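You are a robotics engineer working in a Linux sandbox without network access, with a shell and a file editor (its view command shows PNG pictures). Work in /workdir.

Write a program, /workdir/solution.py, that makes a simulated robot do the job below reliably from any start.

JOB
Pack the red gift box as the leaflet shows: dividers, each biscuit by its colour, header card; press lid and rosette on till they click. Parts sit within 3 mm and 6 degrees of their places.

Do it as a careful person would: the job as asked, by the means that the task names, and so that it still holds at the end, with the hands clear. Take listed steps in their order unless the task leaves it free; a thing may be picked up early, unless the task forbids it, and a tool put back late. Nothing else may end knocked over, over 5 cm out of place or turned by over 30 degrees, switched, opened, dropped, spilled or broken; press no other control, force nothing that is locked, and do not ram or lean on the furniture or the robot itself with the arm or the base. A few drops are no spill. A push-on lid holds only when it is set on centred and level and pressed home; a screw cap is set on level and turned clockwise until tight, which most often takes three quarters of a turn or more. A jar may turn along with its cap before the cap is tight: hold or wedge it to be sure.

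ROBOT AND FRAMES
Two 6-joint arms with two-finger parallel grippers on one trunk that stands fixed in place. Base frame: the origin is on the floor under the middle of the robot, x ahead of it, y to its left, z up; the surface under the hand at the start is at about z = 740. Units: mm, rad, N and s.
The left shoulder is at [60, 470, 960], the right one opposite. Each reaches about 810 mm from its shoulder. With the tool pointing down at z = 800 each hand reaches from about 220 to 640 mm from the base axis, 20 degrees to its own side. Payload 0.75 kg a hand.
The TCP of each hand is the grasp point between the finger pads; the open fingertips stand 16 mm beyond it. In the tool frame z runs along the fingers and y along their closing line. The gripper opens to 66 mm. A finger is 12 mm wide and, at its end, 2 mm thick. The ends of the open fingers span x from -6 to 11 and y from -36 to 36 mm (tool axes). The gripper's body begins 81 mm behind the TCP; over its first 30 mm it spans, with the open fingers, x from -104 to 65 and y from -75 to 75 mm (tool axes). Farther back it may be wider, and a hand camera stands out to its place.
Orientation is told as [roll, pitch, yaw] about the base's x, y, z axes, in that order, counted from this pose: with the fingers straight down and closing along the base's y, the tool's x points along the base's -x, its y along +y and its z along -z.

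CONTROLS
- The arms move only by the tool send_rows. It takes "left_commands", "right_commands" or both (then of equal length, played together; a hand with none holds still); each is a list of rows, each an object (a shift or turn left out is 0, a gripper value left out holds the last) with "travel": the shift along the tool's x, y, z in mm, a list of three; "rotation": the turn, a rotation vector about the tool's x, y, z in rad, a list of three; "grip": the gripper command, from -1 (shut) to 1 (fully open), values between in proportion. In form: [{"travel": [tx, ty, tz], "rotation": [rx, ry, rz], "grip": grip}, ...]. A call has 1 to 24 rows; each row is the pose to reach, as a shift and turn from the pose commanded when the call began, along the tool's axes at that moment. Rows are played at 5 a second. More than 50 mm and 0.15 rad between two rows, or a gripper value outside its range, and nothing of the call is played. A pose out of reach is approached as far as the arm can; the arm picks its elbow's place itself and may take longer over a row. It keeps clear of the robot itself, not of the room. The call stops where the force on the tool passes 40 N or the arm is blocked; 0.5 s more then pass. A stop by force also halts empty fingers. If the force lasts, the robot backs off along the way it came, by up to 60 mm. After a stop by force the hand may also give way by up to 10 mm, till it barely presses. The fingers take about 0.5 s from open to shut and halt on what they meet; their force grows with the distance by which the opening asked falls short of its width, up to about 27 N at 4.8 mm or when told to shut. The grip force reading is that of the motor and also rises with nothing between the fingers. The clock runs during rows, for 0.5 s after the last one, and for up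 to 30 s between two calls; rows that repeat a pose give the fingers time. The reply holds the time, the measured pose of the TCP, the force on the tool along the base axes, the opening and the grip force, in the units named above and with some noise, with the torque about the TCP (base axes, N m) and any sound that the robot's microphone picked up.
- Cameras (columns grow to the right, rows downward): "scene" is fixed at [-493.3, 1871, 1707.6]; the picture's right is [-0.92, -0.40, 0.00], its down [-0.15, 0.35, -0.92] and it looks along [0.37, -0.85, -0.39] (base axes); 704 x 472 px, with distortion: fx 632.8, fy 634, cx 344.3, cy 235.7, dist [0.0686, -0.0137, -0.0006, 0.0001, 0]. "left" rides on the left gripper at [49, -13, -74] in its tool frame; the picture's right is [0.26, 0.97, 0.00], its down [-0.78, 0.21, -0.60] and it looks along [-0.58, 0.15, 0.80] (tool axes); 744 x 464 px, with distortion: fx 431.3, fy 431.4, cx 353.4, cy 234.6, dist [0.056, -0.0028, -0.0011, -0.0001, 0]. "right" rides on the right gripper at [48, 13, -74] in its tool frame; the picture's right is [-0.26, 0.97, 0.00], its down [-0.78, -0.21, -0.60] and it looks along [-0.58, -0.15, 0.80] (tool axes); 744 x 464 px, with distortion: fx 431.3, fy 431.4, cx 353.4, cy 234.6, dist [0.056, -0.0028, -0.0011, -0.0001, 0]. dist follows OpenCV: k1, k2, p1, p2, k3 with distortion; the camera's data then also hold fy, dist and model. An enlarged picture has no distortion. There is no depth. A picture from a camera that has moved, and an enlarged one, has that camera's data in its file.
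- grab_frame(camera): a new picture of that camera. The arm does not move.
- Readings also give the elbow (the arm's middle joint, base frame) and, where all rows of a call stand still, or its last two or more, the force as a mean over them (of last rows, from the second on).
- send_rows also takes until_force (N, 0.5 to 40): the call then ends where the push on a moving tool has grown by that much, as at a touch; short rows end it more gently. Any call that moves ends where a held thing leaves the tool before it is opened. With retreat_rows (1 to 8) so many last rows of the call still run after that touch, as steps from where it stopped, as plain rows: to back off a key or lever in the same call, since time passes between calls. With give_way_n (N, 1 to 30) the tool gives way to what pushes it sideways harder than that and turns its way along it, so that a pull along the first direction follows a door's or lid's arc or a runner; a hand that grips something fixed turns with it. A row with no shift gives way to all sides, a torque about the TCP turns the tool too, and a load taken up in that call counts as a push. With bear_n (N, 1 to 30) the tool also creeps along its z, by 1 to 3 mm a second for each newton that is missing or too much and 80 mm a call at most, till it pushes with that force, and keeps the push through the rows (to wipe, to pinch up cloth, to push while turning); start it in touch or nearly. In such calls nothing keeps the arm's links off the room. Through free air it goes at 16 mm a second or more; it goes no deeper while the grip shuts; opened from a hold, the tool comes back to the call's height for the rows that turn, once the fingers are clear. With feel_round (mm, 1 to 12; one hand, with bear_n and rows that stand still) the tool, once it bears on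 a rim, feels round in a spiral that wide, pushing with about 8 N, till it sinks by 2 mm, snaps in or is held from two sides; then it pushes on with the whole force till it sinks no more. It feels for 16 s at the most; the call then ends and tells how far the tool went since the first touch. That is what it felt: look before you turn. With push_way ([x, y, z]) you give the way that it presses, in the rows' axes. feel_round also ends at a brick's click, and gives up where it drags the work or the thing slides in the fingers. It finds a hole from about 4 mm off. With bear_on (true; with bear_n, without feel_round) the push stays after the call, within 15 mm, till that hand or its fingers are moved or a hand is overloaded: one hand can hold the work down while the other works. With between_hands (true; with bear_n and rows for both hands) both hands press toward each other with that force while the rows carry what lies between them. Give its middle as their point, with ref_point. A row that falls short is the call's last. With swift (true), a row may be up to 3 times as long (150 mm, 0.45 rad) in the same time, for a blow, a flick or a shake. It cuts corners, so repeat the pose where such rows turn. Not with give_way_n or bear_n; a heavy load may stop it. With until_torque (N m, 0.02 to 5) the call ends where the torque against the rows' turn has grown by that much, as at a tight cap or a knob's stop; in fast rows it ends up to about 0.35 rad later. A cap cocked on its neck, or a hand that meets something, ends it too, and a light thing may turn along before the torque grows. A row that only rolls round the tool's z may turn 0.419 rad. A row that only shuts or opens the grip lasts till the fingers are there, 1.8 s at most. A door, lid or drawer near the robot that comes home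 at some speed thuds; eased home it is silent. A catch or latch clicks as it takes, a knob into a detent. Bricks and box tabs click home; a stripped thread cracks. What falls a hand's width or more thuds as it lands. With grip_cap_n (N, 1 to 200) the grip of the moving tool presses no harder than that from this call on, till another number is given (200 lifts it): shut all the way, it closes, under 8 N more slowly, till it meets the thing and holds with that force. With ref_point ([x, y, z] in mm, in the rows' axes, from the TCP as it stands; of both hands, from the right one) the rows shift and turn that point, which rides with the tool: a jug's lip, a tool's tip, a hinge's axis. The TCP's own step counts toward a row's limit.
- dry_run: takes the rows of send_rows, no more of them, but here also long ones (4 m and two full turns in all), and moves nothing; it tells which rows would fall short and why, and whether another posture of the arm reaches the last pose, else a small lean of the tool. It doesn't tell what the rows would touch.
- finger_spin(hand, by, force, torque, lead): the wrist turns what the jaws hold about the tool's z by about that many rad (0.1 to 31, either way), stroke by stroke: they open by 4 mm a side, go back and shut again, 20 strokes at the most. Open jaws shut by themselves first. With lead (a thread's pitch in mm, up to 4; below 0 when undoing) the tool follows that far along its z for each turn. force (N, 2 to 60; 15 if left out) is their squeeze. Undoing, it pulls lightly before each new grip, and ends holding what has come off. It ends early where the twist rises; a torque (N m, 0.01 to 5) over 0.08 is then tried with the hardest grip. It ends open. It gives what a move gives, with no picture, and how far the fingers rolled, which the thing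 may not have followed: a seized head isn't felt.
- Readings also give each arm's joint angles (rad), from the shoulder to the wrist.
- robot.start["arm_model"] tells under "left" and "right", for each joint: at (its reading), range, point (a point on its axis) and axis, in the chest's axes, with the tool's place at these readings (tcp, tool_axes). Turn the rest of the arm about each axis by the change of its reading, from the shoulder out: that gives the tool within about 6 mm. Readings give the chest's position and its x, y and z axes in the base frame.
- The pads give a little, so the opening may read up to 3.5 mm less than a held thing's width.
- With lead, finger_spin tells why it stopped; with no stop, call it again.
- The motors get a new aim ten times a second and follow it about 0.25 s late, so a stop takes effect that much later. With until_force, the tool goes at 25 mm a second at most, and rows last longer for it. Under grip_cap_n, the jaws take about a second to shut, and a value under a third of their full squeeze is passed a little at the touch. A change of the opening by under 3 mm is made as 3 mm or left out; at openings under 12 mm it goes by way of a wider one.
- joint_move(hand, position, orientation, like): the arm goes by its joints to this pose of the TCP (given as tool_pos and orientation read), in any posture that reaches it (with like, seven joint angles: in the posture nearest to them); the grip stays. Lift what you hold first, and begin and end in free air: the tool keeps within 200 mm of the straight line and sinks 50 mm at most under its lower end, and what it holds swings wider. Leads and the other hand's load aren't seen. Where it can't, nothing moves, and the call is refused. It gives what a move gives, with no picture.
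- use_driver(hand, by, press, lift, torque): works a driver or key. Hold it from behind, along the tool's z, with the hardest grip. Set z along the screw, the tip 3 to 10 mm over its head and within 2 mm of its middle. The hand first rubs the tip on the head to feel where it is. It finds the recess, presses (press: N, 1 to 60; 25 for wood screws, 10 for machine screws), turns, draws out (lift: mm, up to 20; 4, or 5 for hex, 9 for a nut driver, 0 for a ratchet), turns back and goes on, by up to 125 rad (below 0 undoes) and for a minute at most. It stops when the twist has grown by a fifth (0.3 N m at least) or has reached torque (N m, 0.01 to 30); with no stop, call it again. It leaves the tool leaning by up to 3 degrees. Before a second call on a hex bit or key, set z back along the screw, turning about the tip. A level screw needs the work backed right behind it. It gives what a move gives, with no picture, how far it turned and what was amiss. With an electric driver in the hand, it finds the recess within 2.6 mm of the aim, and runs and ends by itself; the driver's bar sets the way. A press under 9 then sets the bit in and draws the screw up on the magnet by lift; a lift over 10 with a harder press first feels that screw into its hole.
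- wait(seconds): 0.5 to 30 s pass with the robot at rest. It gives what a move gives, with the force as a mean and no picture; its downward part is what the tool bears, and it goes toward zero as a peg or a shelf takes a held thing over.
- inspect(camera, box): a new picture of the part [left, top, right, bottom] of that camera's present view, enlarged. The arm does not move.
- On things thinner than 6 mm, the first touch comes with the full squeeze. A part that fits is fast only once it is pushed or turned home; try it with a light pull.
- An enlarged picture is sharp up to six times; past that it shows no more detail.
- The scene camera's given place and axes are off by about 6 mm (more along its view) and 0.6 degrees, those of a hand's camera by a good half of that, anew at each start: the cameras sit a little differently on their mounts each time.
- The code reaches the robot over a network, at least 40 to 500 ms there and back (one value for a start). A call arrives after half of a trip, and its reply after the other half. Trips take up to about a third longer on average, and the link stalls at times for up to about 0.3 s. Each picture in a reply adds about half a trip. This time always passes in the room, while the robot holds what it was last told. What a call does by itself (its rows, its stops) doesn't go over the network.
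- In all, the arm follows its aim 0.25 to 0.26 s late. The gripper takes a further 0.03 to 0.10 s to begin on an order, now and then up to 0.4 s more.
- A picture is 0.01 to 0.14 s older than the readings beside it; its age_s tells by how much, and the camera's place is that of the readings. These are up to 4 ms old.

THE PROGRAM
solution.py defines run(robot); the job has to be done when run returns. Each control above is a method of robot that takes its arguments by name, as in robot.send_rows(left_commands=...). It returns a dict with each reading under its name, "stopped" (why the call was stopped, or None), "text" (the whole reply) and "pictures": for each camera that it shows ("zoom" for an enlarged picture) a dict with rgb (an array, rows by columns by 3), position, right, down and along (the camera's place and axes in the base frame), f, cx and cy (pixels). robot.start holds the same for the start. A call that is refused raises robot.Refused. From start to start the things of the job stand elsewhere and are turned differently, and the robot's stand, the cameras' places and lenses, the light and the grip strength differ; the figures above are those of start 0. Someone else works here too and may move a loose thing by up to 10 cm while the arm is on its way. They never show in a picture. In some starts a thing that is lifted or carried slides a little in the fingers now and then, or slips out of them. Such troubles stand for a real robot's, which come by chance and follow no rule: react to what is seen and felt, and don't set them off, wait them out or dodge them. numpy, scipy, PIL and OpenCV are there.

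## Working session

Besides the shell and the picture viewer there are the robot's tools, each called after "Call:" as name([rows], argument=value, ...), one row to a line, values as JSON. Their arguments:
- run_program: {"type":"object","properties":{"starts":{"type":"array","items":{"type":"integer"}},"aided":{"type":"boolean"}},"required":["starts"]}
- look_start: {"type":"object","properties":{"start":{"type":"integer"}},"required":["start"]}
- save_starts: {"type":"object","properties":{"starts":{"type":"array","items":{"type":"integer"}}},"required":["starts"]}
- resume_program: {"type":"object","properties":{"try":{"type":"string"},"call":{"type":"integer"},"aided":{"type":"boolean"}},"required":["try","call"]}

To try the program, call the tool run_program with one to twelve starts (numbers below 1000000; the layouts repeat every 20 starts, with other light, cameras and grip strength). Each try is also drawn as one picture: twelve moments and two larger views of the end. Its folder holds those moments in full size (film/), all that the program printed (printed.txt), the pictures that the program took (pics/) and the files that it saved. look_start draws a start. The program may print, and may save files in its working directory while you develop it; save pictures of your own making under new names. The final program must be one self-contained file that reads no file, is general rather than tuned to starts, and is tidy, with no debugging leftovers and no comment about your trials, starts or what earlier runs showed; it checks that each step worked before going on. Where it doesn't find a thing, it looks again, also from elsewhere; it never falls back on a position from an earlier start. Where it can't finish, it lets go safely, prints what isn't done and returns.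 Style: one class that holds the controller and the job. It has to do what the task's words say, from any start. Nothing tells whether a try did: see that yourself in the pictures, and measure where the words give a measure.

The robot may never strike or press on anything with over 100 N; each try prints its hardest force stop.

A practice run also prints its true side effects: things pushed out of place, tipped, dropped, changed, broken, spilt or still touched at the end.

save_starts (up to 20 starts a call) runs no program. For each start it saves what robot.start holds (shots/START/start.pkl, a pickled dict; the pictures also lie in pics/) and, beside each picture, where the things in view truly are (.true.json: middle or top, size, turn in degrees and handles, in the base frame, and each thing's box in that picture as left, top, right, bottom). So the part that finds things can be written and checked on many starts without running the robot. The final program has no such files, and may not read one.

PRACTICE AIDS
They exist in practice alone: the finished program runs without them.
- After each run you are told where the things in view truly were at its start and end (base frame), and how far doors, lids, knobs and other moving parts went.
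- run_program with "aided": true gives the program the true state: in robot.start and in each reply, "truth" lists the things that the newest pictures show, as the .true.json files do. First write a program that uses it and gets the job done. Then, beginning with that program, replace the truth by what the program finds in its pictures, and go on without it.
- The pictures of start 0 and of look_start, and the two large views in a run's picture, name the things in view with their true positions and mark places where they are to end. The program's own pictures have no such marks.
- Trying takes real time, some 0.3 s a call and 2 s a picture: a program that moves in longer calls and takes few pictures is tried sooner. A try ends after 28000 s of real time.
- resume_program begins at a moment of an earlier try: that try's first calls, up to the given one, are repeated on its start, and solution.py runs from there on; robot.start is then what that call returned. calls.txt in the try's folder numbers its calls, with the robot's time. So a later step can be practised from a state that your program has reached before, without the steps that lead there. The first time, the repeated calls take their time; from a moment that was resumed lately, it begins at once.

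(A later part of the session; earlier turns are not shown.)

```bash
cd /workdir && cat src/things.py
```

```text
# ---------------------------------------------------------------- the things

TABLE = 740.0
TABLE_TOP = (490.0, 0.0), (290.0, 620.0)
WORKPLACE = 238.0, 560.0
CELL = 1.5
GLANCING = 0.6
LEAFLET = Record(half_width=210.0, length=300.0, lean=0.525)
ICINGS = {"brown": is_brown, "pink": is_pink, "green": is_green, "white": is_white}
ICING_EDGES = {colour: white_edge if test is is_white else icing_edge(test) for colour, test in ICINGS.items()}
CARD_FRAME = 33.65, 31.7
KNOB = 16.5
BISCUIT_RINGS = [(12.4, 2.5, 5.8), (11.5, -1.4, 6.7)]
ROSETTE_RINGS = [(18.3, 0.0, 3.4), (12.0, 7.0, 3.4), (9.0, -10.0, 3.4)]
FINGER = np.array([(-1, 0, 16), (8, 0, 16), (-1, 2, 16), (9, 2, 16), (-25, 6, -48), (-25, 26, -48), (21, 28, -45), (18, 8, -45)])
BOX = Record(half=(74.1, 98.2), height=36.5, wall=3.0, floor=4.0, pitch=48.0, pocket=87.6, pocket_top=20.5)


def finger_outline(gap):
    """Edges of both fingers in the tool's frame."""
    def outline(eye):
        edges = []
        for side in (1, -1):
            def at(x, y, z):
                return x, side * (gap / 2 + y), z
            if side * eye[1] < gap / 2 - 4:
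                edges.append(line(at(-1.98, 0.13, 14), at(-19.40, 4.98, -34), -X, dark_edge, spacing=2.0))
                edges.append(line(at(0, -0.07, 16), at(7, -0.07, 16), Z, dark_edge, spacing=1.0))
            edges.append(line(at(9.07, 2.59, 14), at(14.64, 14.86, -14), X, dark_edge, spacing=1.5))
        return edges
    return outline


def box_outline(eye):
    """The box's silhouette, without the pocket and without the foot of a wall that is seen at a glancing angle."""
    half_x, half_y = BOX.half
    edges = prism(eye, rectangle(half_x - 1, half_y - 1), Z, 1.5, BOX.height - 1, red_edge, bevel=1.0, trim=3.0)
    for edge in edges:
        points, rays = edge.points, eye - edge.points
        outward = np.sum(rays * edge.outward * (1, 1, 0), 1)
        thin(edge, ((points[:, 0] < half_x - 3) | (np.abs(points[:, 1]) > 44))
             & ((points[:, 2] > 2) | (outward > GLANCING * rays[:, 2])))
    return edges


def divider_outline(thing, eye):
    """In the wooden rack only the upper part shows; in the box, or from the divider's own plane, only the top."""
    _, length, height = thing.kind.half
    corners = [(0, length, -height), (0, length, height), (0, -length, height), (0, -length, -height)]
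    test = yellow_edge if thing.packed or thing.lodged or thing.arm else pure_yellow_edge
    edges = prism(eye, corners, X, -1.2, 1.2, test, spacing=2.5, trim=2.0)
    edgewise = abs(eye[0]) < 0.25 * np.linalg.norm(eye)
    lowest = height - 1 if thing.packed or thing.lodged or edgewise else -height - 1 if thing.arm else -8
    for edge in edges:
        thin(edge, edge.points[:, 2] > lowest)
    return edges


def card_outline(thing, eye):
    """Both edges of the frame that is printed on the face in view; in its stand or pocket, only the upper part."""
    face = np.sign(eye[0])
    corners = [np.array((face, y * CARD_FRAME[0], z * CARD_FRAME[1])) for y, z in ((1, -1), (1, 1), (-1, 1), (-1, -1))]
    edges, lowest = [], -35 if thing.arm and not thing.lodged else -14
    for start, end in zip(corners, corners[1:] + corners[:1]):
        way = unit(end - start)
        for outward in (np.cross(way, X), np.cross(X, way)):
            edges.append(line(start + 2 * way + 0.5 * outward, end - 2 * way + 0.5 * outward, outward, ink_edge, spacing=2.0))
    for edge in edges:
        thin(edge, (edge.points[:, 2] > lowest) & (abs(eye[0]) > 0.25 * np.linalg.norm(eye)))
    return edges


def biscuit_outline(thing, eye):
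    """In the box, the lower half is lost in shadow."""
    return turned(eye, BISCUIT_RINGS[:1 if thing.packed else 2], ICING_EDGES[thing.colour], 0.8)


def lid_outline(thing, eye):
    rim = prism(eye, rectangle(*thing.kind.half[:2]), Z, -thing.kind.rest, 0.0, clear_edge, spacing=4.0, trim=6.0)
    return rim + turned(eye, [(8.0, 1.0, 1.0), (8.0, KNOB - 1.3, 1.0)], red_edge)


def rosette_outline(thing, eye):
    return turned(eye, ROSETTE_RINGS, yellow_edge, 0.8)


# ---------------------------------------------------------------- maps of the table

def colours_at(view, points):
    """The colours that a picture shows at these points, and where they count."""
    seen = carry(inverse(view.camera), points)
    pixels = np.clip(project(view, seen), -100, 2000)
    return sample(view.rgb, pixels), (seen[..., 2] > 20) & (sample(view.free, pixels) > 0.99)


def level_grid(area, height, cell=CELL):
    """Points over an area, given as its middle and half its size: rows run along y, columns along x."""
    xs, ys = (middle + np.arange(-half, half + cell / 2, cell) for middle, half in zip(*area))
    return np.stack(np.broadcast_arrays(xs[None], ys[:, None], TABLE + height), -1)


def plan_view(view, points):
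    """The picture laid on a level grid. It counts where the camera looks down on it steeply enough."""
    rgb, counts = colours_at(view, points)
    rays = view.camera[:3, 3] - points
    return rgb, counts & (np.hypot(rays[..., 0], rays[..., 1]) < 1.7 * rays[..., 2])


def blobs(views, area, heights, test, share=0.7):
    """Patches that pass the test at all these heights in this share of the pictures: each one's pose, length and width."""
    mask = True
    for height in heights:
        points, votes, seen = level_grid(area, height), 0, 0
        for view in views:
            rgb, counts = plan_view(view, points)
            votes, seen = votes + (grow(test(rgb) & counts, 3) & counts), seen + counts
        mask = mask & (votes > share * seen)
    mask = cv2.morphologyEx(mask.astype(np.uint8), cv2.MORPH_CLOSE, np.ones((4, 4), np.uint8))
    for contour in cv2.findContours(mask, cv2.RETR_EXTERNAL, cv2.CHAIN_APPROX_SIMPLE)[0]:
        middle, size, angle = cv2.minAreaRect(contour)
        yaw = np.radians(angle - 90 * (size[0] > size[1]))
        place = points[0, 0] + CELL * np.r_[middle, 0] - (CELL / 2, CELL / 2, 0)
        yield pose(place, about(Z, (yaw + np.pi / 2) % np.pi - np.pi / 2)), CELL * max(size), CELL * min(size)


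def edge_field(view, points):
    """Edges of a plan view as complex numbers that turn twice as fast as their normals, and where they count."""
    rgb, counts = plan_view(view, points)
    smooth = cv2.GaussianBlur(np.log(rgb + 20), (0, 0), 0.8)
    slope = cv2.Sobel(smooth, -1, 1, 0) + 1j * cv2.Sobel(smooth, -1, 0, 1)
    counts = ~grow(~counts, 3)
    return counts * np.sum(slope ** 2, -1) / (np.sum(np.abs(slope) ** 2, -1) + 0.25 ** 2), counts


def bare_spots(views, area, radius):
    """Places round which one of the pictures shows a plain surface, nearest to the robot's middle line first."""
    points = level_grid(area, 2.0)
    bare = np.zeros(points.shape[:2], bool)
    for view in views:
        field, counts = edge_field(view, points)
        edges = np.hypot(cv2.blur(field.real, (3, 3)), cv2.blur(field.imag, (3, 3))) > 0.45
        plain = np.pad(counts & ~edges & is_white(plan_view(view, points)[0]), 1).astype(np.uint8)
        bare |= CELL * cv2.distanceTransform(plain, cv2.DIST_L2, 5)[1:-1, 1:-1] > radius
    return sorted(points[::8, ::8][bare[::8, ::8]], key=lambda point: point[0] + 1.5 * abs(point[1]))


def spot_box(views):
    """Where a red rectangle of the box's size fits best: its pose, and how well it fits."""
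    cell, evidence = 5.0, 0.0
    points = level_grid(TABLE_TOP, 25.0, cell)
    for view in views:
        rgb, counts = colours_at(view, points)
        evidence = evidence + counts * np.where(is_red(rgb), 1.0, -1.0)
    evidence = np.clip(evidence, -1, 1).astype(np.float32)
    grid = np.stack(np.meshgrid(*[np.arange(-30, 31) * cell] * 2), -1)
    best = (-np.inf, None)
    for yaw in np.radians(np.arange(-88, 90, 4)):
        beyond = np.max(np.abs(grid @ about(Z, yaw)[:2, :2]) - BOX.half, -1)
        kernel = np.select([beyond < 3, beyond < 25], [1.0, -0.5], 0.0).astype(np.float32)
        score = cv2.filter2D(np.maximum(evidence, 0), -1, kernel, borderType=cv2.BORDER_CONSTANT) \
            + cv2.filter2D(np.minimum(evidence, 0), -1, np.maximum(kernel, 0) / 2, borderType=cv2.BORDER_CONSTANT)
        at = np.unravel_index(score.argmax(), score.shape)
        best = max(best, (score[at] / np.sum(kernel > 0) - 0.02 * abs(yaw), pose((*points[at][:2], TABLE), about(Z, yaw))),
                   key=lambda entry: entry[0])
    return best[::-1]


def spot_leaflet(views, box):
    """The leaflet's pose: that of the leaning plane behind the box on which the pictures agree about the print."""
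    grid = np.stack(np.broadcast_arrays(0.0, np.arange(-400.0, 401, 5)[None], np.arange(15.0, 170, 5)[:, None]), -1)

    def inks(frame, points):
        shown = [colours_at(view, carry(frame, points)) for view in views]
        counts = np.array([counts for _, counts in shown])
        ink = np.array([np.clip(redness(rgb), 0, 0.3) for rgb, _ in shown])
        mean = np.sum(ink * counts, 0) / np.maximum(counts.sum(0), 1)
        return mean, np.sum(np.abs(ink - mean) * counts, 0) / np.maximum(counts.sum(0), 1)

    frames = [box @ pose((behind, 0, 0), about(Z, yaw) @ about(Y, LEAFLET.lean))
              for behind in np.arange(100, 200, 6) for yaw in np.radians(np.arange(-9, 10, 3))]
    frame = min(frames, key=lambda frame: inks(frame, grid[:, 55:-55])[1].mean())
    mean, spread = inks(frame, grid)
    printed = np.convolve(np.maximum(mean - 2 * spread, 0).sum(0), np.ones(int(2 * LEAFLET.half_width / 5) - 6), "same")
    return frame @ pose((0, np.mean(grid[0, printed > 0.99 * printed.max(), 1]), 0))


def spot_dividers(views, area, kind):
    """Along each golden line, a divider is the stretch of its length that is seen to end on both sides."""
    top, half, reach = kind.rest + kind.half[2] - 1, int(kind.half[1]), 220
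    strip = np.stack(np.broadcast_arrays(np.arange(-6.0, 7)[None], np.arange(-reach, reach + 1.0)[:, None], 0), -1)
    middles = np.arange(half + 20, 2 * reach - half - 20)
    for frame, length, width in blobs(views, area, (top - 2, kind.rest - 2), is_gold, 0.55):
        if length > 60 and width < 28:
            frame = pose((*frame[:2, 3], TABLE + top), frame[:3, :3])
            shown = [plan_view(view, carry(frame, strip)) for view in views]
            votes = sum((is_gold(rgb) & counts).any(1) & counts.all(1) for rgb, counts in shown)
            seen = sum(counts.all(1) for _, counts in shown)
            inside, beyond = (np.convolve(np.where(seen, votes / np.maximum(seen, 1), unseen), np.ones(20) / 20, "same")
                              for unseen in (0, 1))
            ends = np.array([inside[middles + side * (half - 9)] - beyond[middles + side * (half + 11)] for side in (1, -1)])
            best = np.argmax(ends.sum(0))
            if ends[:, best].min() > 0.5 and inside[middles[best] - half + 15:middles[best] + half - 15].min() > 0.6:
                yield frame @ pose((0, middles[best] - reach, 0)), None


def spot_card(views, area, kind):
    """The card is found by the near edge of its wooden stand and by the cream that rises over it."""
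    cream = [frame[:2, 3] for frame, length, _ in blobs(views, area, (kind.rest - 8, kind.rest + 26), is_cream) if length > 40]
    for frame, length, width in blobs(views, area, [8.0], is_wood):
        if 44 < length < 80 and 10 < width < 42 and any(np.linalg.norm(place - frame[:2, 3]) < 25 for place in cream):
            yield frame @ pose((10 - width / 2, 0, 0)), None


def spot_rosette(views, area, kind):
    for frame, length, width in blobs(views, area, [kind.rest], is_yellow):
        if 38 < width and length < 68:
            yield pose(frame[:3, 3]), None


def spot_lid(views, area, kind):
    """The lid is found by its knob; its yaw is that at which its rim lies on the most edges."""
    for frame, length, width in blobs(views, area, [kind.rest + 7], is_red):
        if 10 < width < 23 and length < 36:
            points = level_grid((frame[:2, 3], (132, 132)), kind.rest - 2)
            field, counts = (sum(layers) for layers in zip(*(edge_field(view, points) for view in views)))
            field = field / np.maximum(counts, 1)
            rim = prism(1e4 * Z, rectangle(*kind.half[:2]), Z, 0, 0, None)
            on_rim, normals = (np.vstack([getattr(edge, key) for edge in rim]) @ (1, 1j, 0) for key in ("points", "outward"))

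            def score(yaw):
                cells = np.outer((0.98, 1.0, 1.02), on_rim) * np.exp(1j * yaw) / CELL + len(points) // 2 * (1 + 1j)
                found = field[np.rint(cells.imag).astype(int), np.rint(cells.real).astype(int)]
                return np.mean(np.max(np.real(found * np.conj(normals * np.exp(1j * yaw)) ** 2), 0))

            yaw = max(np.radians(np.arange(-90, 90)), key=score)
            if score(yaw) > 0.1:
                yield pose(frame[:3, 3], about(Z, yaw)), None


def spot_biscuits(views, area, kind):
    """Biscuits are found by their round edges, outside and at the hole, and named by their icing, which light may bleach."""
    points = level_grid(area, kind.rest + 1)
    steps = np.arange(-16, 17) * CELL
    offsets = steps[None] + 1j * steps[:, None]
    outer, inner = (np.exp(-((np.abs(offsets) - radius) / 2) ** 2) for radius in (18.8, 4.5))
    rims, double = 0.8 * outer / outer.sum() + 0.2 * inner / inner.sum(), np.exp(2j * np.angle(offsets))
    field, seen = (sum(layers) for layers in zip(*(edge_field(view, points) for view in views)))
    field = field / np.maximum(seen, 1)
    kernels = [rims * double * (1 + np.cos(np.angle(double) - way)) for way in np.radians([0, 90, 180, 270])]
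    score = np.min([sum(cv2.filter2D(np.array(part(field), float), -1, part(kernel)) for part in (np.real, np.imag))
                    for kernel in kernels], 0)
    peaks = (score == cv2.dilate(score, np.ones((31, 31)))) & (score > 0.3)
    icing = np.array([11 * circle(48) + 5 * Z, 15 * circle(48) + 3 * Z])
    for place in points[peaks][np.argsort(-score[peaks])]:
        rgb = np.vstack([rgb[counts] for rgb, counts in (plan_view(view, place + icing) for view in views)])
        for colour, test in ICINGS.items():
            if len(rgb) and np.mean(test(rgb)) > (0.75 if test is is_white else 0.2):
                yield pose(place), colour
                break


def spot_hole(views, place):
    """The middle of a biscuit that lies near this place, by the shade in its hole; or None."""
    points = level_grid((place[:2], (20, 20)), place[2] - TABLE + 6.5, 0.4)
    radius = np.linalg.norm(points[..., :2] - place[:2], axis=-1)
    hole, ring = radius < 5, np.abs(radius - 9.5) < 2.5
    scores = [cv2.filter2D(np.log(np.minimum(rgb[..., 1], np.median(rgb[ring, 1])) + 10), -1, ring / ring.sum() - hole / hole.sum())
              for rgb, counts in (plan_view(view, points) for view in views) if counts[radius < 15].mean() > 0.95]
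    score = np.mean(scores, 0) * (radius < 8) if scores else 0 * radius
    return np.r_[points[np.unravel_index(score.argmax(), score.shape)][:2], place[2]] if score.max() > 0.2 else None


# ---------------------------------------------------------------- kinds of parts

def grasps(height, offsets, tilts, yaws, cost=0.0):
    """Poses of the fingertips in a part's frame, each with what speaks against it."""
    return [(pose((0, offset, height), hand_axes(yaw, tilt)), cost + 3 * tilt ** 2 + (offset / 70) ** 2)
            for offset, tilt, yaw in itertools.product(offsets, tilts, yaws)]


HALF_TURNS = 0.0, np.pi
DIAGONALS = np.radians([45, 135, -45, -135])
ALL_ROUND = np.radians(np.arange(0, 360, 15))
TILTS = 0.0, 0.15, 0.3, 0.45, 0.6, 0.75

# A part's frame lies at its middle, z up, and a flat part's x is its normal; the lid's lies at the foot of its knob.
#   rest: height of that frame over the table where the part is laid out
#   margin: room that the hands leave round it there
#   loose, gripped, seated: doubt about its pose there, in the fingers and in its place
#   taken, set: turns about z that change nothing where it is taken and where it is set
#   grasps, offer: how it is held to be set down, and to be handed to the other hand
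#   width, opening, parting, squeeze: for the fingers
#   entry: height over its place at which it begins to enter
#   stages: for each stage of the way in, the height aimed at, the height to get under, and the shifts by which it is rocked
#   astray: how far off it may be on that way
LONG = Record(name="long divider", half=(1.0, 95.0, 14.0), rest=22.0, margin=0.0, outline=divider_outline, spot=spot_dividers,
              loose=(5, 1, 0.7, 0.004, 0.015, 0.03), gripped=(3, 0.15, 3, 0.002, 0.06, 0.002),
              seated=(0.6, 0.3, 3, 0.03, 0.03, 0.006), taken=HALF_TURNS, set=HALF_TURNS,
              grasps=grasps(-2.5, (24, -24, -62, -72), (-0.3, -0.15, *TILTS), [np.pi / 2])
              + grasps(0.5, (-58, -64), (0.53, 0.6, 0.68, 0.75), [np.pi / 2], 0.8),
              offer=grasps(-2.5, [-80], [0.75], [np.pi / 2]),
              width=2.0, opening=13.0, parting=13.0, squeeze=200,
              entry=34.0, stages=((29, 31.3, 0.6 * Y), (20, 23, 1.3 * X), (0, 10)), astray=(4, 5, 12, 0.12, 0.08, 0.03))
SHORT = Record(**{**vars(LONG), "name": "short divider", "half": (1.0, 70.5, 14.0),
                  "grasps": grasps(-2.5, (0, 4, -40, -45), (-0.3, -0.15, *TILTS), [np.pi / 2]),
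                  "offer": grasps(-2.5, [-60], [0.85], [np.pi / 2])})
BISCUIT = Record(name="biscuit", half=(18.5, 18.5, 8.0), rest=12.0, margin=0.0, outline=biscuit_outline, spot=spot_biscuits,
                 loose=(6, 6, 0.3, 1e-3, 1e-3, 1e-3), gripped=(3, 0.3, 1.5, 1e-3, 1e-3, 1e-3),
                 seated=(3, 3, 0.1, 1e-3, 1e-3, 1e-3), taken=ALL_ROUND, set=DIAGONALS,
                 grasps=grasps(-1.0, [0], TILTS, [0]), width=37.0, opening=52.0, parting=42.0, squeeze=4, entry=34.0)
CARD = Record(name="card", half=(1.0, 37.0, 35.0), rest=43.0, margin=10.0, outline=card_outline, spot=spot_card,
              loose=(8, 4, 0.7, 0.004, 0.04, 0.06), gripped=LONG.gripped,
              seated=(1.5, 1, 4, 0.03, 0.08, 0.01), taken=HALF_TURNS, set=HALF_TURNS,
              grasps=grasps(19.0, (0, -12, -22), (*TILTS, 0.9), [np.pi / 2]),
              width=2.0, opening=16.0, parting=16.0, squeeze=200,
              entry=17.0, stages=((6.5, 12.5), (0, 8)), astray=(3, 5, 8, 0.1, 0.08, 0.05))
LID = Record(name="lid", half=(77.5, 101.5, 9.0), rest=9.0, margin=0.0, outline=lid_outline, spot=spot_lid,
             loose=(5, 5, 0.6, 0.003, 0.003, 0.03), gripped=(1.5, 0.4, 2, 0.005, 0.03, 0.012),
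             seated=(0.7, 0.7, 1, 0.003, 0.003, 0.005), taken=HALF_TURNS, set=HALF_TURNS,
             grasps=grasps(4.0, [0], TILTS, ALL_ROUND[:12]), width=18.0, opening=34.0, parting=34.0, squeeze=200,
             entry=9.0, stages=((-4, 4, 0.6 * X, 0.6 * Y),), astray=(3.0, 3.0, 6.0, 0.08, 0.08, 0.04))
ROSETTE = Record(name="rosette", half=(22.0, 22.0, 13.0), rest=13.0, margin=3.0, outline=rosette_outline, spot=spot_rosette,
                 loose=(6, 6, 0.6, 0.01, 0.01, 0.01), gripped=(3, 1.0, 2, 0.02, 0.06, 0.01),
                 seated=(1, 1, 3, 0.02, 0.02, 0.01), taken=ALL_ROUND, set=ALL_ROUND,
                 grasps=grasps(-4.0, [0], TILTS, [0]), width=43.0, opening=60.0, parting=56.0, squeeze=20,
                 entry=15.0, stages=((8, 12, X, Y), (-1, 6, 0.8 * X, 0.8 * Y)), astray=(3.0, 3.0, 8.0, 0.1, 0.1, np.pi))
DIVIDERS = LONG, SHORT
FLAT = LONG, SHORT, CARD
KINDS = LONG, SHORT, LID, ROSETTE, CARD, BISCUIT
BISCUIT_GAP = 35.0
BISCUIT_PLAY = 2.2
CARD_LEANS = 0.0, 0.12, 0.24, 0.36
CARD_COCK = 0.15
CARD_HOOKED = 11.0
TOUCHES = grasps(0.0, [0], TILTS[:4], ALL_ROUND[::2])
MEETINGS = [pose((x, y, 110), about(Z, yaw)) for yaw in (0.75, 0.4, 0.0, -0.4) for x in (-135, -95) for y in (-30, 30)]

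# The leaflet's rows of biscuits from near to far, each from left to right.
ROWS = ("brown", "pink", "green", "white"), ("pink", "green", "white", "brown"), ("green", "white", "brown", "pink")


def leaned(place, angle):
    """The card's place in the box's frame, turned about the card's foot so that its top comes towards the box."""
    foot = carry(place, -CARD.half[2] * Z)
    return pose(foot) @ pose(axes=about(Y, -angle)) @ pose(-foot) @ place


def lean_cost(angle):
    return angle and 2 + 10 * angle


def cocked(place, side, angle, inset):
    """The card's place, turned in its plane so that the foot's corner on this side is lowest, and set in from that side."""
    corner = pose((0, side * CARD.half[1], -CARD.half[2]))
    return place @ corner @ pose(-side * inset * Y, about(X, -side * angle)) @ inverse(corner)


def leaflet_steps():
    """The parts in the leaflet's order, each with its place in the box's frame."""
    def step(kind, x, y, z, yaw=0.0, colour=None):
        return Record(kind=kind, colour=colour, place=pose((x, y, z), about(Z, yaw)), thing=None)

    pitch, floor, lid = BOX.pitch, BOX.floor, BOX.height + 1
    return [*(step(LONG, side * pitch / 2, 0, floor + LONG.half[2]) for side in (1, -1)),
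            *(step(SHORT, 0, side * pitch, floor + SHORT.half[2], np.pi / 2) for side in (1, 0, -1)),
            *(step(BISCUIT, (i - 1) * pitch, (1.5 - k) * pitch, floor + BISCUIT.half[2], colour=colour)
              for i, row in enumerate(ROWS) for k, colour in enumerate(row)),
            step(CARD, BOX.pocket, 0, floor + CARD.half[2]), step(LID, 0, 0, lid), step(ROSETTE, 0, 0, lid + KNOB - 1)]
```

```bash
cd /workdir && cat src/vis.py src/job2.py
```

```text
# ---------------------------------------------------------------- pictures

def make_view(picture, balance=(1.0, 1.0, 1.0), fingers=()):
    """A picture without distortion, with its camera's data. Each finger is a set of points in the camera's frame."""
    rgb = np.minimum(np.asarray(picture["rgb"], np.float32) * np.float32(balance), np.float32(255 * min(balance)))
    focal, centre = float(picture["f"]), np.array([picture["cx"], picture["cy"]], float)
    if "dist" in picture:
        given = np.array([[focal, 0, centre[0]], [0, picture["fy"], centre[1]], [0, 0, 1]])
        wanted = np.array([[focal, 0, centre[0]], [0, focal, centre[1]], [0, 0, 1]])
        rgb = cv2.undistort(rgb, given, np.asarray(picture["dist"], float), None, wanted)
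    axes = Rotation.from_matrix(np.column_stack([picture[k] for k in ("right", "down", "along")]))
    view = Record(rgb=rgb, focal=focal, centre=centre, read=pose(picture["position"], axes.as_matrix()))
    view.free = free_of_robot(view, fingers)
    return view


def free_of_robot(view, fingers):
    """One where the picture shows neither its margin, nor a finger, nor a large dark patch that reaches in; else zero."""
    hidden = np.zeros(view.rgb.shape[:2], np.uint8)
    for points in fingers:
        cv2.fillConvexPoly(hidden, cv2.convexHull(project(view, points).astype(np.int32)), 1)
    hidden = grow(hidden, 9)
    _, labels, stats, _ = cv2.connectedComponentsWithStats((is_robot(view.rgb) & ~hidden).astype(np.uint8))
    reaching = np.setdiff1d(np.r_[labels[[0, -1]].ravel(), labels[:, [0, -1]].ravel()], 0)
    patches = np.isin(labels, reaching[stats[reaching, cv2.CC_STAT_AREA] > 1000])
    return np.pad(~(hidden | grow(patches, 5))[2:-2, 2:-2], 2).astype(np.float32)


def grow(mask, size):
    return cv2.dilate(mask.astype(np.uint8), np.ones((size, size), np.uint8)) > 0


def white_balance(rgb):
    """Gains that make the table, the commonest light and pale surface, grey."""
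    top = rgb.max(-1)
    pale = rgb[(top > 110) & (top < 0.96 * top.max()) & (rgb.min(-1) > 0.65 * top)]
    return np.median(pale.mean(1, keepdims=True) / pale, 0) if len(pale) > 2000 else np.ones(3)


def project(view, points):
    """Pixels of points that are given in the camera's frame."""
    return view.centre + view.focal * points[..., :2] / np.maximum(points[..., 2:], 1.0)


def sample(image, pixels):
    pixels = np.asarray(pixels, np.float32)
    if not pixels.size:
        return np.zeros(pixels.shape[:2] + image.shape[2:], np.float32)
    return cv2.remap(image, pixels[..., 0], pixels[..., 1], cv2.INTER_LINEAR, borderMode=cv2.BORDER_CONSTANT)


def redness(rgb):
    return (rgb[..., 0] - np.maximum(rgb[..., 1], rgb[..., 2])) / (rgb[..., 0] + 25.0)


def yellowness(rgb):
    return (rgb[..., 1] - rgb[..., 2]) / (rgb[..., 1] + 25.0)


def paleness(rgb):
    return rgb.min(-1) / (rgb.max(-1) + 1.0)


def is_robot(rgb):
    top = rgb.max(-1)
    return (top < 85) & (top - rgb.min(-1) < 0.3 * top + 12)


def is_red(rgb):
    return (redness(rgb) > 0.36) & (yellowness(rgb) < 0.15)


def is_yellow(rgb):
    return (yellowness(rgb) > np.maximum(0.19, 0.12 + 1.1 * redness(rgb))) & (redness(rgb) > -0.03)


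def is_gold(rgb):
    """Nearer to yellow than wood is, however pale."""
    return (rgb @ np.float32([-0.6, 1, -0.4]) > 0) & (yellowness(rgb) > 0.09) & (redness(rgb) > -0.03)


def is_wood(rgb):
    return (redness(rgb) > 0.1) & (redness(rgb) < 0.26) & (yellowness(rgb) > 0.16) & (yellowness(rgb) < 0.45)


def is_cream(rgb):
    return (yellowness(rgb) > 0.04) & (paleness(rgb) > 0.62)


def is_pink(rgb):
    return (yellowness(rgb) < -0.11) & (rgb[..., 0] > 1.12 * rgb[..., 1] + 5) & (redness(rgb) < 0.33)


def is_green(rgb):
    return rgb[..., 1] > 1.1 * np.maximum(rgb[..., 0], rgb[..., 2]) + 4


def is_brown(rgb):
    return (redness(rgb) > 0.19) & (redness(rgb) < 0.42) & (yellowness(rgb) > 0.04) & (yellowness(rgb) < 0.26)


def is_white(rgb):
    return (paleness(rgb) > 0.84) & (rgb.max(-1) > 85)


def red_edge(inside, outside):
    return (redness(inside) > 0.25) & (yellowness(inside) < 0.15) & (redness(inside) > redness(outside) + 0.2) \
        & (outside[..., 1] > inside[..., 1] + 15) & ~is_robot(outside) & ~is_yellow(outside)


def yellow_edge(inside, outside):
    """Near the box, yellow takes on some of its red."""
    return (yellowness(inside) > np.maximum(0.19, yellowness(outside) + 0.09)) & ~is_robot(outside)


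def pure_yellow_edge(inside, outside):
    return yellow_edge(inside, outside) & is_yellow(inside)


def ink_edge(inside, outside):
    return (redness(inside) > redness(outside) + 0.08) & (redness(outside) < 0.2) & (yellowness(outside) > 0.03)


def clear_edge(inside, outside):
    return (inside.sum(-1) < outside.sum(-1)) & ~is_robot(inside)


def icing_edge(test):
    return lambda inside, outside: test(inside) & ~is_robot(outside) & ~test(outside)


def white_edge(inside, outside):
    """In the box, white takes on some of its colours."""
    tinted = (paleness(inside) > 0.6) & (paleness(inside) > paleness(outside) + 0.2)
    return (is_white(inside) | tinted) & ~is_robot(inside) & ~is_robot(outside)


def dark_edge(inside, outside):
    return is_robot(inside) & (outside.sum(-1) > 1.5 * inside.sum(-1) + 40)


# ---------------------------------------------------------------- outlines

def line(start, end, outward, test, bevel=0.0, spacing=3.0):
    """Points on a straight edge, with its direction, its outer side and the test of its colours."""
    start, end = np.asarray(start, float), np.asarray(end, float)
    count = max(2, int(np.linalg.norm(end - start) / spacing))
    points = start + np.outer((np.arange(count) + 0.5) / count, end - start)
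    return Record(points=points, along=np.tile(unit(end - start), (count, 1)),
                  outward=np.tile(np.asarray(outward, float), (count, 1)), test=test, bevel=bevel, rough=0.0)


def circle(count):
    angles = np.linspace(0, 2 * np.pi, count, endpoint=False)
    return np.column_stack([np.cos(angles), np.sin(angles), np.zeros(count)])


def turned(eye, rings, test, rough=0.0):
    """Silhouette of a body that is round about z, give or take rough mm. Each ring has a radius, a height and a rounding."""
    edges, rings = [], np.array(rings, float)
    for outward in np.split(circle(72), 8):
        wide, deep = rings[:, :1] - outward @ eye, eye[2] - rings[:, 1:2]
        radius, height, bevel = rings[np.argmax(np.arctan2(wide, deep) + rings[:, 2:] / np.hypot(wide, deep), 0)].T
        edges.append(Record(points=radius[:, None] * outward + np.outer(height, Z), along=np.cross(Z, outward),
                            outward=outward, test=test, bevel=bevel.mean(), rough=rough))
    return edges


def thin(edge, keep):
    edge.points, edge.along, edge.outward = edge.points[keep], edge.along[keep], edge.outward[keep]


def prism(eye, corners, axis, low, high, test, bevel=0.0, spacing=3.0, trim=0.0, ends=(True, True)):
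    """Silhouette of a polygon, counter-clockwise about the axis, that is drawn out along that axis."""
    corners = np.asarray(corners, float)
    following = np.roll(corners, -1, 0)
    normals = unit(np.cross(following - corners, axis))
    facing = np.sum(normals * (eye - corners), 1) > 0
    edges = []
    for i, (start, end, normal) in enumerate(zip(corners, following, normals)):
        cut = unit(end - start) * trim
        for level, sign, wanted in ((low, -1, ends[0]), (high, 1, ends[1])):
            if wanted and (sign * (eye @ axis - level) > 0) != facing[i]:
                edges.append(line(start + cut + level * axis, end - cut + level * axis,
                                  normal + sign * axis, test, bevel, spacing))
        if facing[i] != facing[i - 1] and high - low > 10:
            edges.append(line(start + (low + trim) * axis, start + (high - trim) * axis,
                              normal + normals[i - 1], test, bevel, spacing))
    return edges


def rectangle(half_x, half_y, middle_x=0.0):
    return [(middle_x + sx * half_x, sy * half_y, 0) for sx, sy in ((1, -1), (1, 1), (-1, 1), (-1, -1))]


# ---------------------------------------------------------------- fitting outlines to pictures

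def find_edges(view, edges, placed, reach):
    """Looks across each expected edge point, up to reach mm, for a step between the right colours."""
    points, along, outward = (np.vstack([getattr(e, key) for e in edges]) for key in ("points", "along", "outward"))
    group = np.concatenate([np.full(len(e.points), i) for i, e in enumerate(edges)])
    bevel, rough = np.array([(e.bevel, e.rough) for e in edges])[group].T
    seen = carry(placed, points)
    scale = view.focal / max(np.median(np.r_[seen[:, 2], placed[2, 3]]), 60.0)
    width = float(np.clip(scale * max(reach, 2.5 * rough.max(initial=0)), 2.0, 70.0))
    pixels = project(view, seen)
    tangent = unit(project(view, carry(placed, points + 0.1 * along)) - pixels)
    normal = tangent[:, ::-1] * (1, -1)
    normal *= np.sign(np.sum(normal * (project(view, carry(placed, points + 0.1 * outward)) - pixels), 1))[:, None]
    pixels = pixels + normal * (bevel * view.focal / np.maximum(seen[:, 2], 1.0))[:, None]
    size = np.array(view.rgb.shape[1::-1])
    shown = (seen[:, 2] > 25) & np.all((pixels > 4) & (pixels < size - 5), 1)
    margin = 5
    steps = np.arange(-2 * int(np.ceil(width)) - margin, 2 * int(np.ceil(width)) + margin + 1) * 0.5
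    across = np.clip(pixels, -100, 2000)[:, None] + steps[None, :, None] * normal[:, None]
    profile = sum(sample(view.rgb, across + k * tangent[:, None]) for k in (-1.5, -0.5, 0.5, 1.5)) / 4
    slope = np.linalg.norm(profile[:, 4:] + profile[:, 3:-1] - profile[:, 1:-3] - profile[:, :-4], axis=2) / 2
    before, here, after = (slope[:, margin - 2 + k:slope.shape[1] - margin + 2 + k] for k in (-1, 0, 1))
    inside, outside = profile[:, :-2 * margin], profile[:, 2 * margin:]
    near_inside = profile[:, 2:-2 * margin + 2]
    good = (here >= before) & (here > after) & (here > 5) & shown[:, None]
    good &= np.all((across > 1) & (across < size - 2), 2)[:, 2 * margin:]
    for test in {e.test for e in edges}:
        rows = np.isin(group, [i for i, e in enumerate(edges) if e.test is test])
        good[rows] &= test(inside[rows], outside[rows]) | test(near_inside[rows], outside[rows])
    offsets = steps[margin:-margin]
    score = np.where(good, here / (1 + (offsets / width) ** 2), 0)
    best = score.argmax(1)
    rows = np.flatnonzero(score.max(1) > 0)
    a, b, c = (s[rows, best[rows]] for s in (before, here, after))
    offset = offsets[best[rows]] + 0.25 * (a - c) / np.minimum(a - 2 * b + c, -1e-6)
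    facing = np.column_stack([np.ones(len(points)), np.minimum(outward ** 2, 1)])
    return Record(points=points[rows], normal=normal[rows], bevel=bevel[rows], group=group[rows], width=width,
                  pixels=pixels[rows] + offset[:, None] * normal[rows], rough=scale * rough[rows],
                  facing=facing[rows], expected=(shown & ~is_robot(outside[:, len(offsets) // 2])) @ facing)


def misses(view, match, placed):
    """By how many pixels the edges that were found lie outside the outline, and how that changes with its pose."""
    seen = carry(placed, match.points)
    error = np.sum((match.pixels - project(view, seen)) * match.normal, 1) - match.bevel * view.focal / seen[:, 2]
    depth = np.sum(match.normal * seen[:, :2], 1) + match.bevel
    slope = np.column_stack([-match.normal, depth / seen[:, 2]]) * view.focal / seen[:, 2:]
    return error, np.hstack([slope, np.cross(seen, slope)])


def fit(layout, mean, doubt, reaches, start=None):
    """Finds the unknowns that lay outlines on pictures.

    layout(unknowns) lists (view, outline, the outline's pose in that camera's frame). The unknowns are
    expected about the mean with the covariance doubt; reaches are the search widths in mm, round by round.
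    For each outline the result counts the points expected and hit: all of them, and those that face x, y and z.
    """
    root, count = np.linalg.cholesky(doubt), len(mean)
    state = np.zeros(count) if start is None else np.linalg.solve(root, start - mean)
    information, items = np.eye(count), layout(mean + root @ state)
    for index, reach in enumerate(reaches):
        if index == 0 or reach > 4:
            nearby = [layout(mean + root @ (state + step)) for step in 1e-3 * np.eye(count)]
            motions = [np.column_stack([small_twist(near[i][2] @ inverse(placed)) / 1e-3 for near in nearby])
                       for i, (_, _, placed) in enumerate(items)]
        matches = [find_edges(view, outline(inverse(placed)[:3, 3]), placed, reach) for view, outline, placed in items]
        for share in (0.6, 0.3, 0.15):
            information, pull = np.eye(count), state.copy()
            for (view, _, placed), match, motion in zip(items, matches, motions):
                error, slope = misses(view, match, placed)
                scale = np.maximum(max(share * match.width, 0.6), 2 * match.rough)
                crowd = 1 + np.bincount(match.group)[match.group] / 4.0
                weight = 1 / (1 + (error / scale) ** 2) ** 2 / (crowd * np.maximum(0.25, 0.3 * scale) ** 2)
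                slope = slope @ motion
                information += slope.T @ (slope * weight[:, None])
                pull += slope.T @ (weight * error)
            state = state - np.linalg.solve(information, pull)
            items = layout(mean + root @ state)
    errors = [misses(view, match, placed)[0] for (view, _, placed), match in zip(items, matches)]
    hits = np.array([(np.abs(error) < max(1.2, 0.4 * match.width) + match.rough) @ match.facing
                     for error, match in zip(errors, matches)])
    return Record(values=mean + root @ state, doubt=root @ np.linalg.solve(information, root.T), items=items,
                  matches=matches, errors=errors, hits=hits, expected=np.array([m.expected for m in matches]),
                  strain=float(state @ state))

    # ------------------------------------------------------------ finding the parts

    def where(self, thing, state=None):
        """A thing's pose. That of a held one is kept relative to the fingertips, that of a packed one to the box."""
        state = self.state if state is None else state
        change = twist(state[THING_STATE]) if thing is self.focus else np.eye(4)
        if thing.arm:
            return self.tool(thing.arm, state=state) @ TIPS @ change @ thing.pose
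        return (self.box(state) if thing.packed else np.eye(4)) @ thing.pose @ change

    def attend(self, thing, spread):
        """Takes a thing's pose into the belief, with this doubt about it."""
        self.focus = thing
        self.doubt[THING_STATE] = self.doubt[:, THING_STATE] = 0
        self.doubt[THING_STATE, THING_STATE] = np.diag(np.square(spread))

    def attend_held(self, thing, share=1.0):
        """Attends to a part that hangs freely in the fingers: they centre it, and lay a flat one into their plane."""
        normal = thing.pose[:3, 0]
        align = turn(np.cross(normal, Y) * np.sign(normal[1]) * (thing.kind in FLAT))
        thing.pose = pose(thing.pose[:3, 3] * (1, 0, 1), align @ thing.pose[:3, :3])
        self.attend(thing, np.multiply(thing.kind.gripped, (share, 1, share, 1, share, 1)))

    def outline(self, thing):
        """A thing's outline, without what walls and dividers hide and without yellow before yellow."""
        frame, walls = self.where(thing), self.walls()
        dividers = [block(self.where(other), np.add(other.kind.half, 2.0)) for other in self.things
                    if other is not thing and other.kind in DIVIDERS]

        def visible(eye):
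            edges = thing.kind.outline(thing, eye)
            rays = carry(frame, eye), carry(frame, np.vstack([edge.points for edge in edges]))
            hidden = crossed(*rays, walls, -3.0) | crossed(*rays, dividers, 200.0 if thing.kind in DIVIDERS else -3.0)
            for edge, part in zip(edges, np.split(hidden, np.cumsum([len(edge.points) for edge in edges]))):
                thin(edge, ~part)
            return edges
        return visible

    def sight(self, thing, views, reaches, guesses=()):
        """Corrects the belief by the outlines of a thing, the box and its fittings. Tells whether the thing was seen.

        The guesses are changes of the thing's pose that are tried where it is not seen as expected.
        Less is asked of the clear lid where it is watched over the box.
        """
        shown = [thing] + [other for other in self.things if other is not thing and other.packed and other.kind is not BISCUIT]
        plain = 0.6 if thing.kind is LID and len(views) > 1 else 1.0

        def layout(state):
            frames = [self.where(other, state) for other in shown] + [self.box(state)]
            cameras = [inverse(self.camera(view, state)) for view in views]
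            return [(view, outline, into @ frame) for outline, frame in zip(outlines, frames) for view, into in zip(views, cameras)]

        for guess in (np.zeros(6), *guesses):
            self.state[THING_STATE] = guess
            outlines = [self.outline(other) for other in shown] + [box_outline]
            result = fit(layout, self.state, self.doubt, reaches)
            hits, expected = result.hits[:len(views)].sum(0), plain * result.expected[:len(views)].sum(0)
            if hits[0] >= max(15, 0.45 * expected[0]) and np.all(hits >= 0.35 * expected - 1.5) and result.strain < 70:
                self.adopt(result)
                return True
        self.state[THING_STATE] = 0
        return False

    def overlook(self, arm, place, swing=0.0, aside=0.45):
        """A picture from high over a place on the table, or None."""
        self.open_wide(arm)
        tool = self.vantage(arm, np.r_[place[:2], TABLE + 20], 340, self.bearing(arm, place) + swing, aside - 0.15, aside, alone=True)
        if tool is None or self.route(arm, self.joints_for(arm, tool)) is None:
            return None
        self.go(arm, tool)
        view = self.snap(arm)
        self.sight_box(view, (5, 2.5, 1))
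        return view

    def spot(self, kind, views, area):
        """Things of a kind that lie loose in an area: on the table, but neither in the box nor on the leaflet."""
        taken = [block(self.box(), (*BOX.half, 100)), block(self.leaflet, (150, LEAFLET.half_width, 300), (140, 0, 0))]
        return [Record(kind=kind, colour=colour, pose=pose((*frame[:2, 3], TABLE + kind.rest), frame[:3, :3]),
                       arm=None, lodged=False, packed=False)
                for frame, colour in kind.spot(views, area, kind)
                if clearance(frame[:3, 3][None], taken) > 8 and frame[0, 3] > self.box()[0, 3] - WORKPLACE[0]]

    def note(self, views, area):
        """Notes the loose parts that these pictures show, in place of what was known to lie there."""
        views, found = [view for view in views if view is not None], []
        wanted = [kind for kind in KINDS if any(step.kind is kind and step.thing is None for step in self.steps)]
        kept = [thing for thing in self.things if thing.packed or thing.arm]
        loose = [thing for thing in self.things if not (thing.packed or thing.arm)]
        for thing in [*(thing for kind in wanted if views for thing in self.spot(kind, views, area)), *loose]:
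            if clearance(thing.pose[None, :3, 3], [block(other.pose, other.kind.half) for other in found]) > 12:
                found.append(thing)
        self.things, self.focus = kept + found, None

    def survey(self):
        """Looks over the whole table, each time from other sides."""
        swing, views, middle = (0.0, 0.35, -0.35, 0.7, -0.7)[self.surveys % 5], [], self.box()[:2, 3]
        self.surveys += 1
        for arm in self.arms:
            self.park(self.other(arm))
            for x, y, inward in SURVEY:
                views.append(self.overlook(arm, middle + (x, arm.side * y), swing - arm.side * inward))
        self.note(views, (middle, WORKPLACE))

    def candidates(self, step):
        return [thing for thing in self.things if thing.kind is step.kind and thing.colour == step.colour
                and not any(thing is other.thing for other in self.steps)]

    def all_found(self):
        return all(len(self.candidates(step)) >= sum(other.kind is step.kind and other.colour == step.colour for other in self.steps)
                   for step in self.steps)

    def lose(self, thing):
        """Forgets a thing that is not where it was believed to be; it will be looked for round there."""
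        self.things, self.focus = [other for other in self.things if other is not thing], None
        self.lost.append(thing.pose[:2, 3])

    def search(self):
        while self.lost:
            place = self.lost.pop()
            arm = self.left if place[1] > 0 else self.right
            self.note([self.overlook(arm, place, swing) for swing in (0.7, 0.0, -0.7)], (place, (220, 220)))
```

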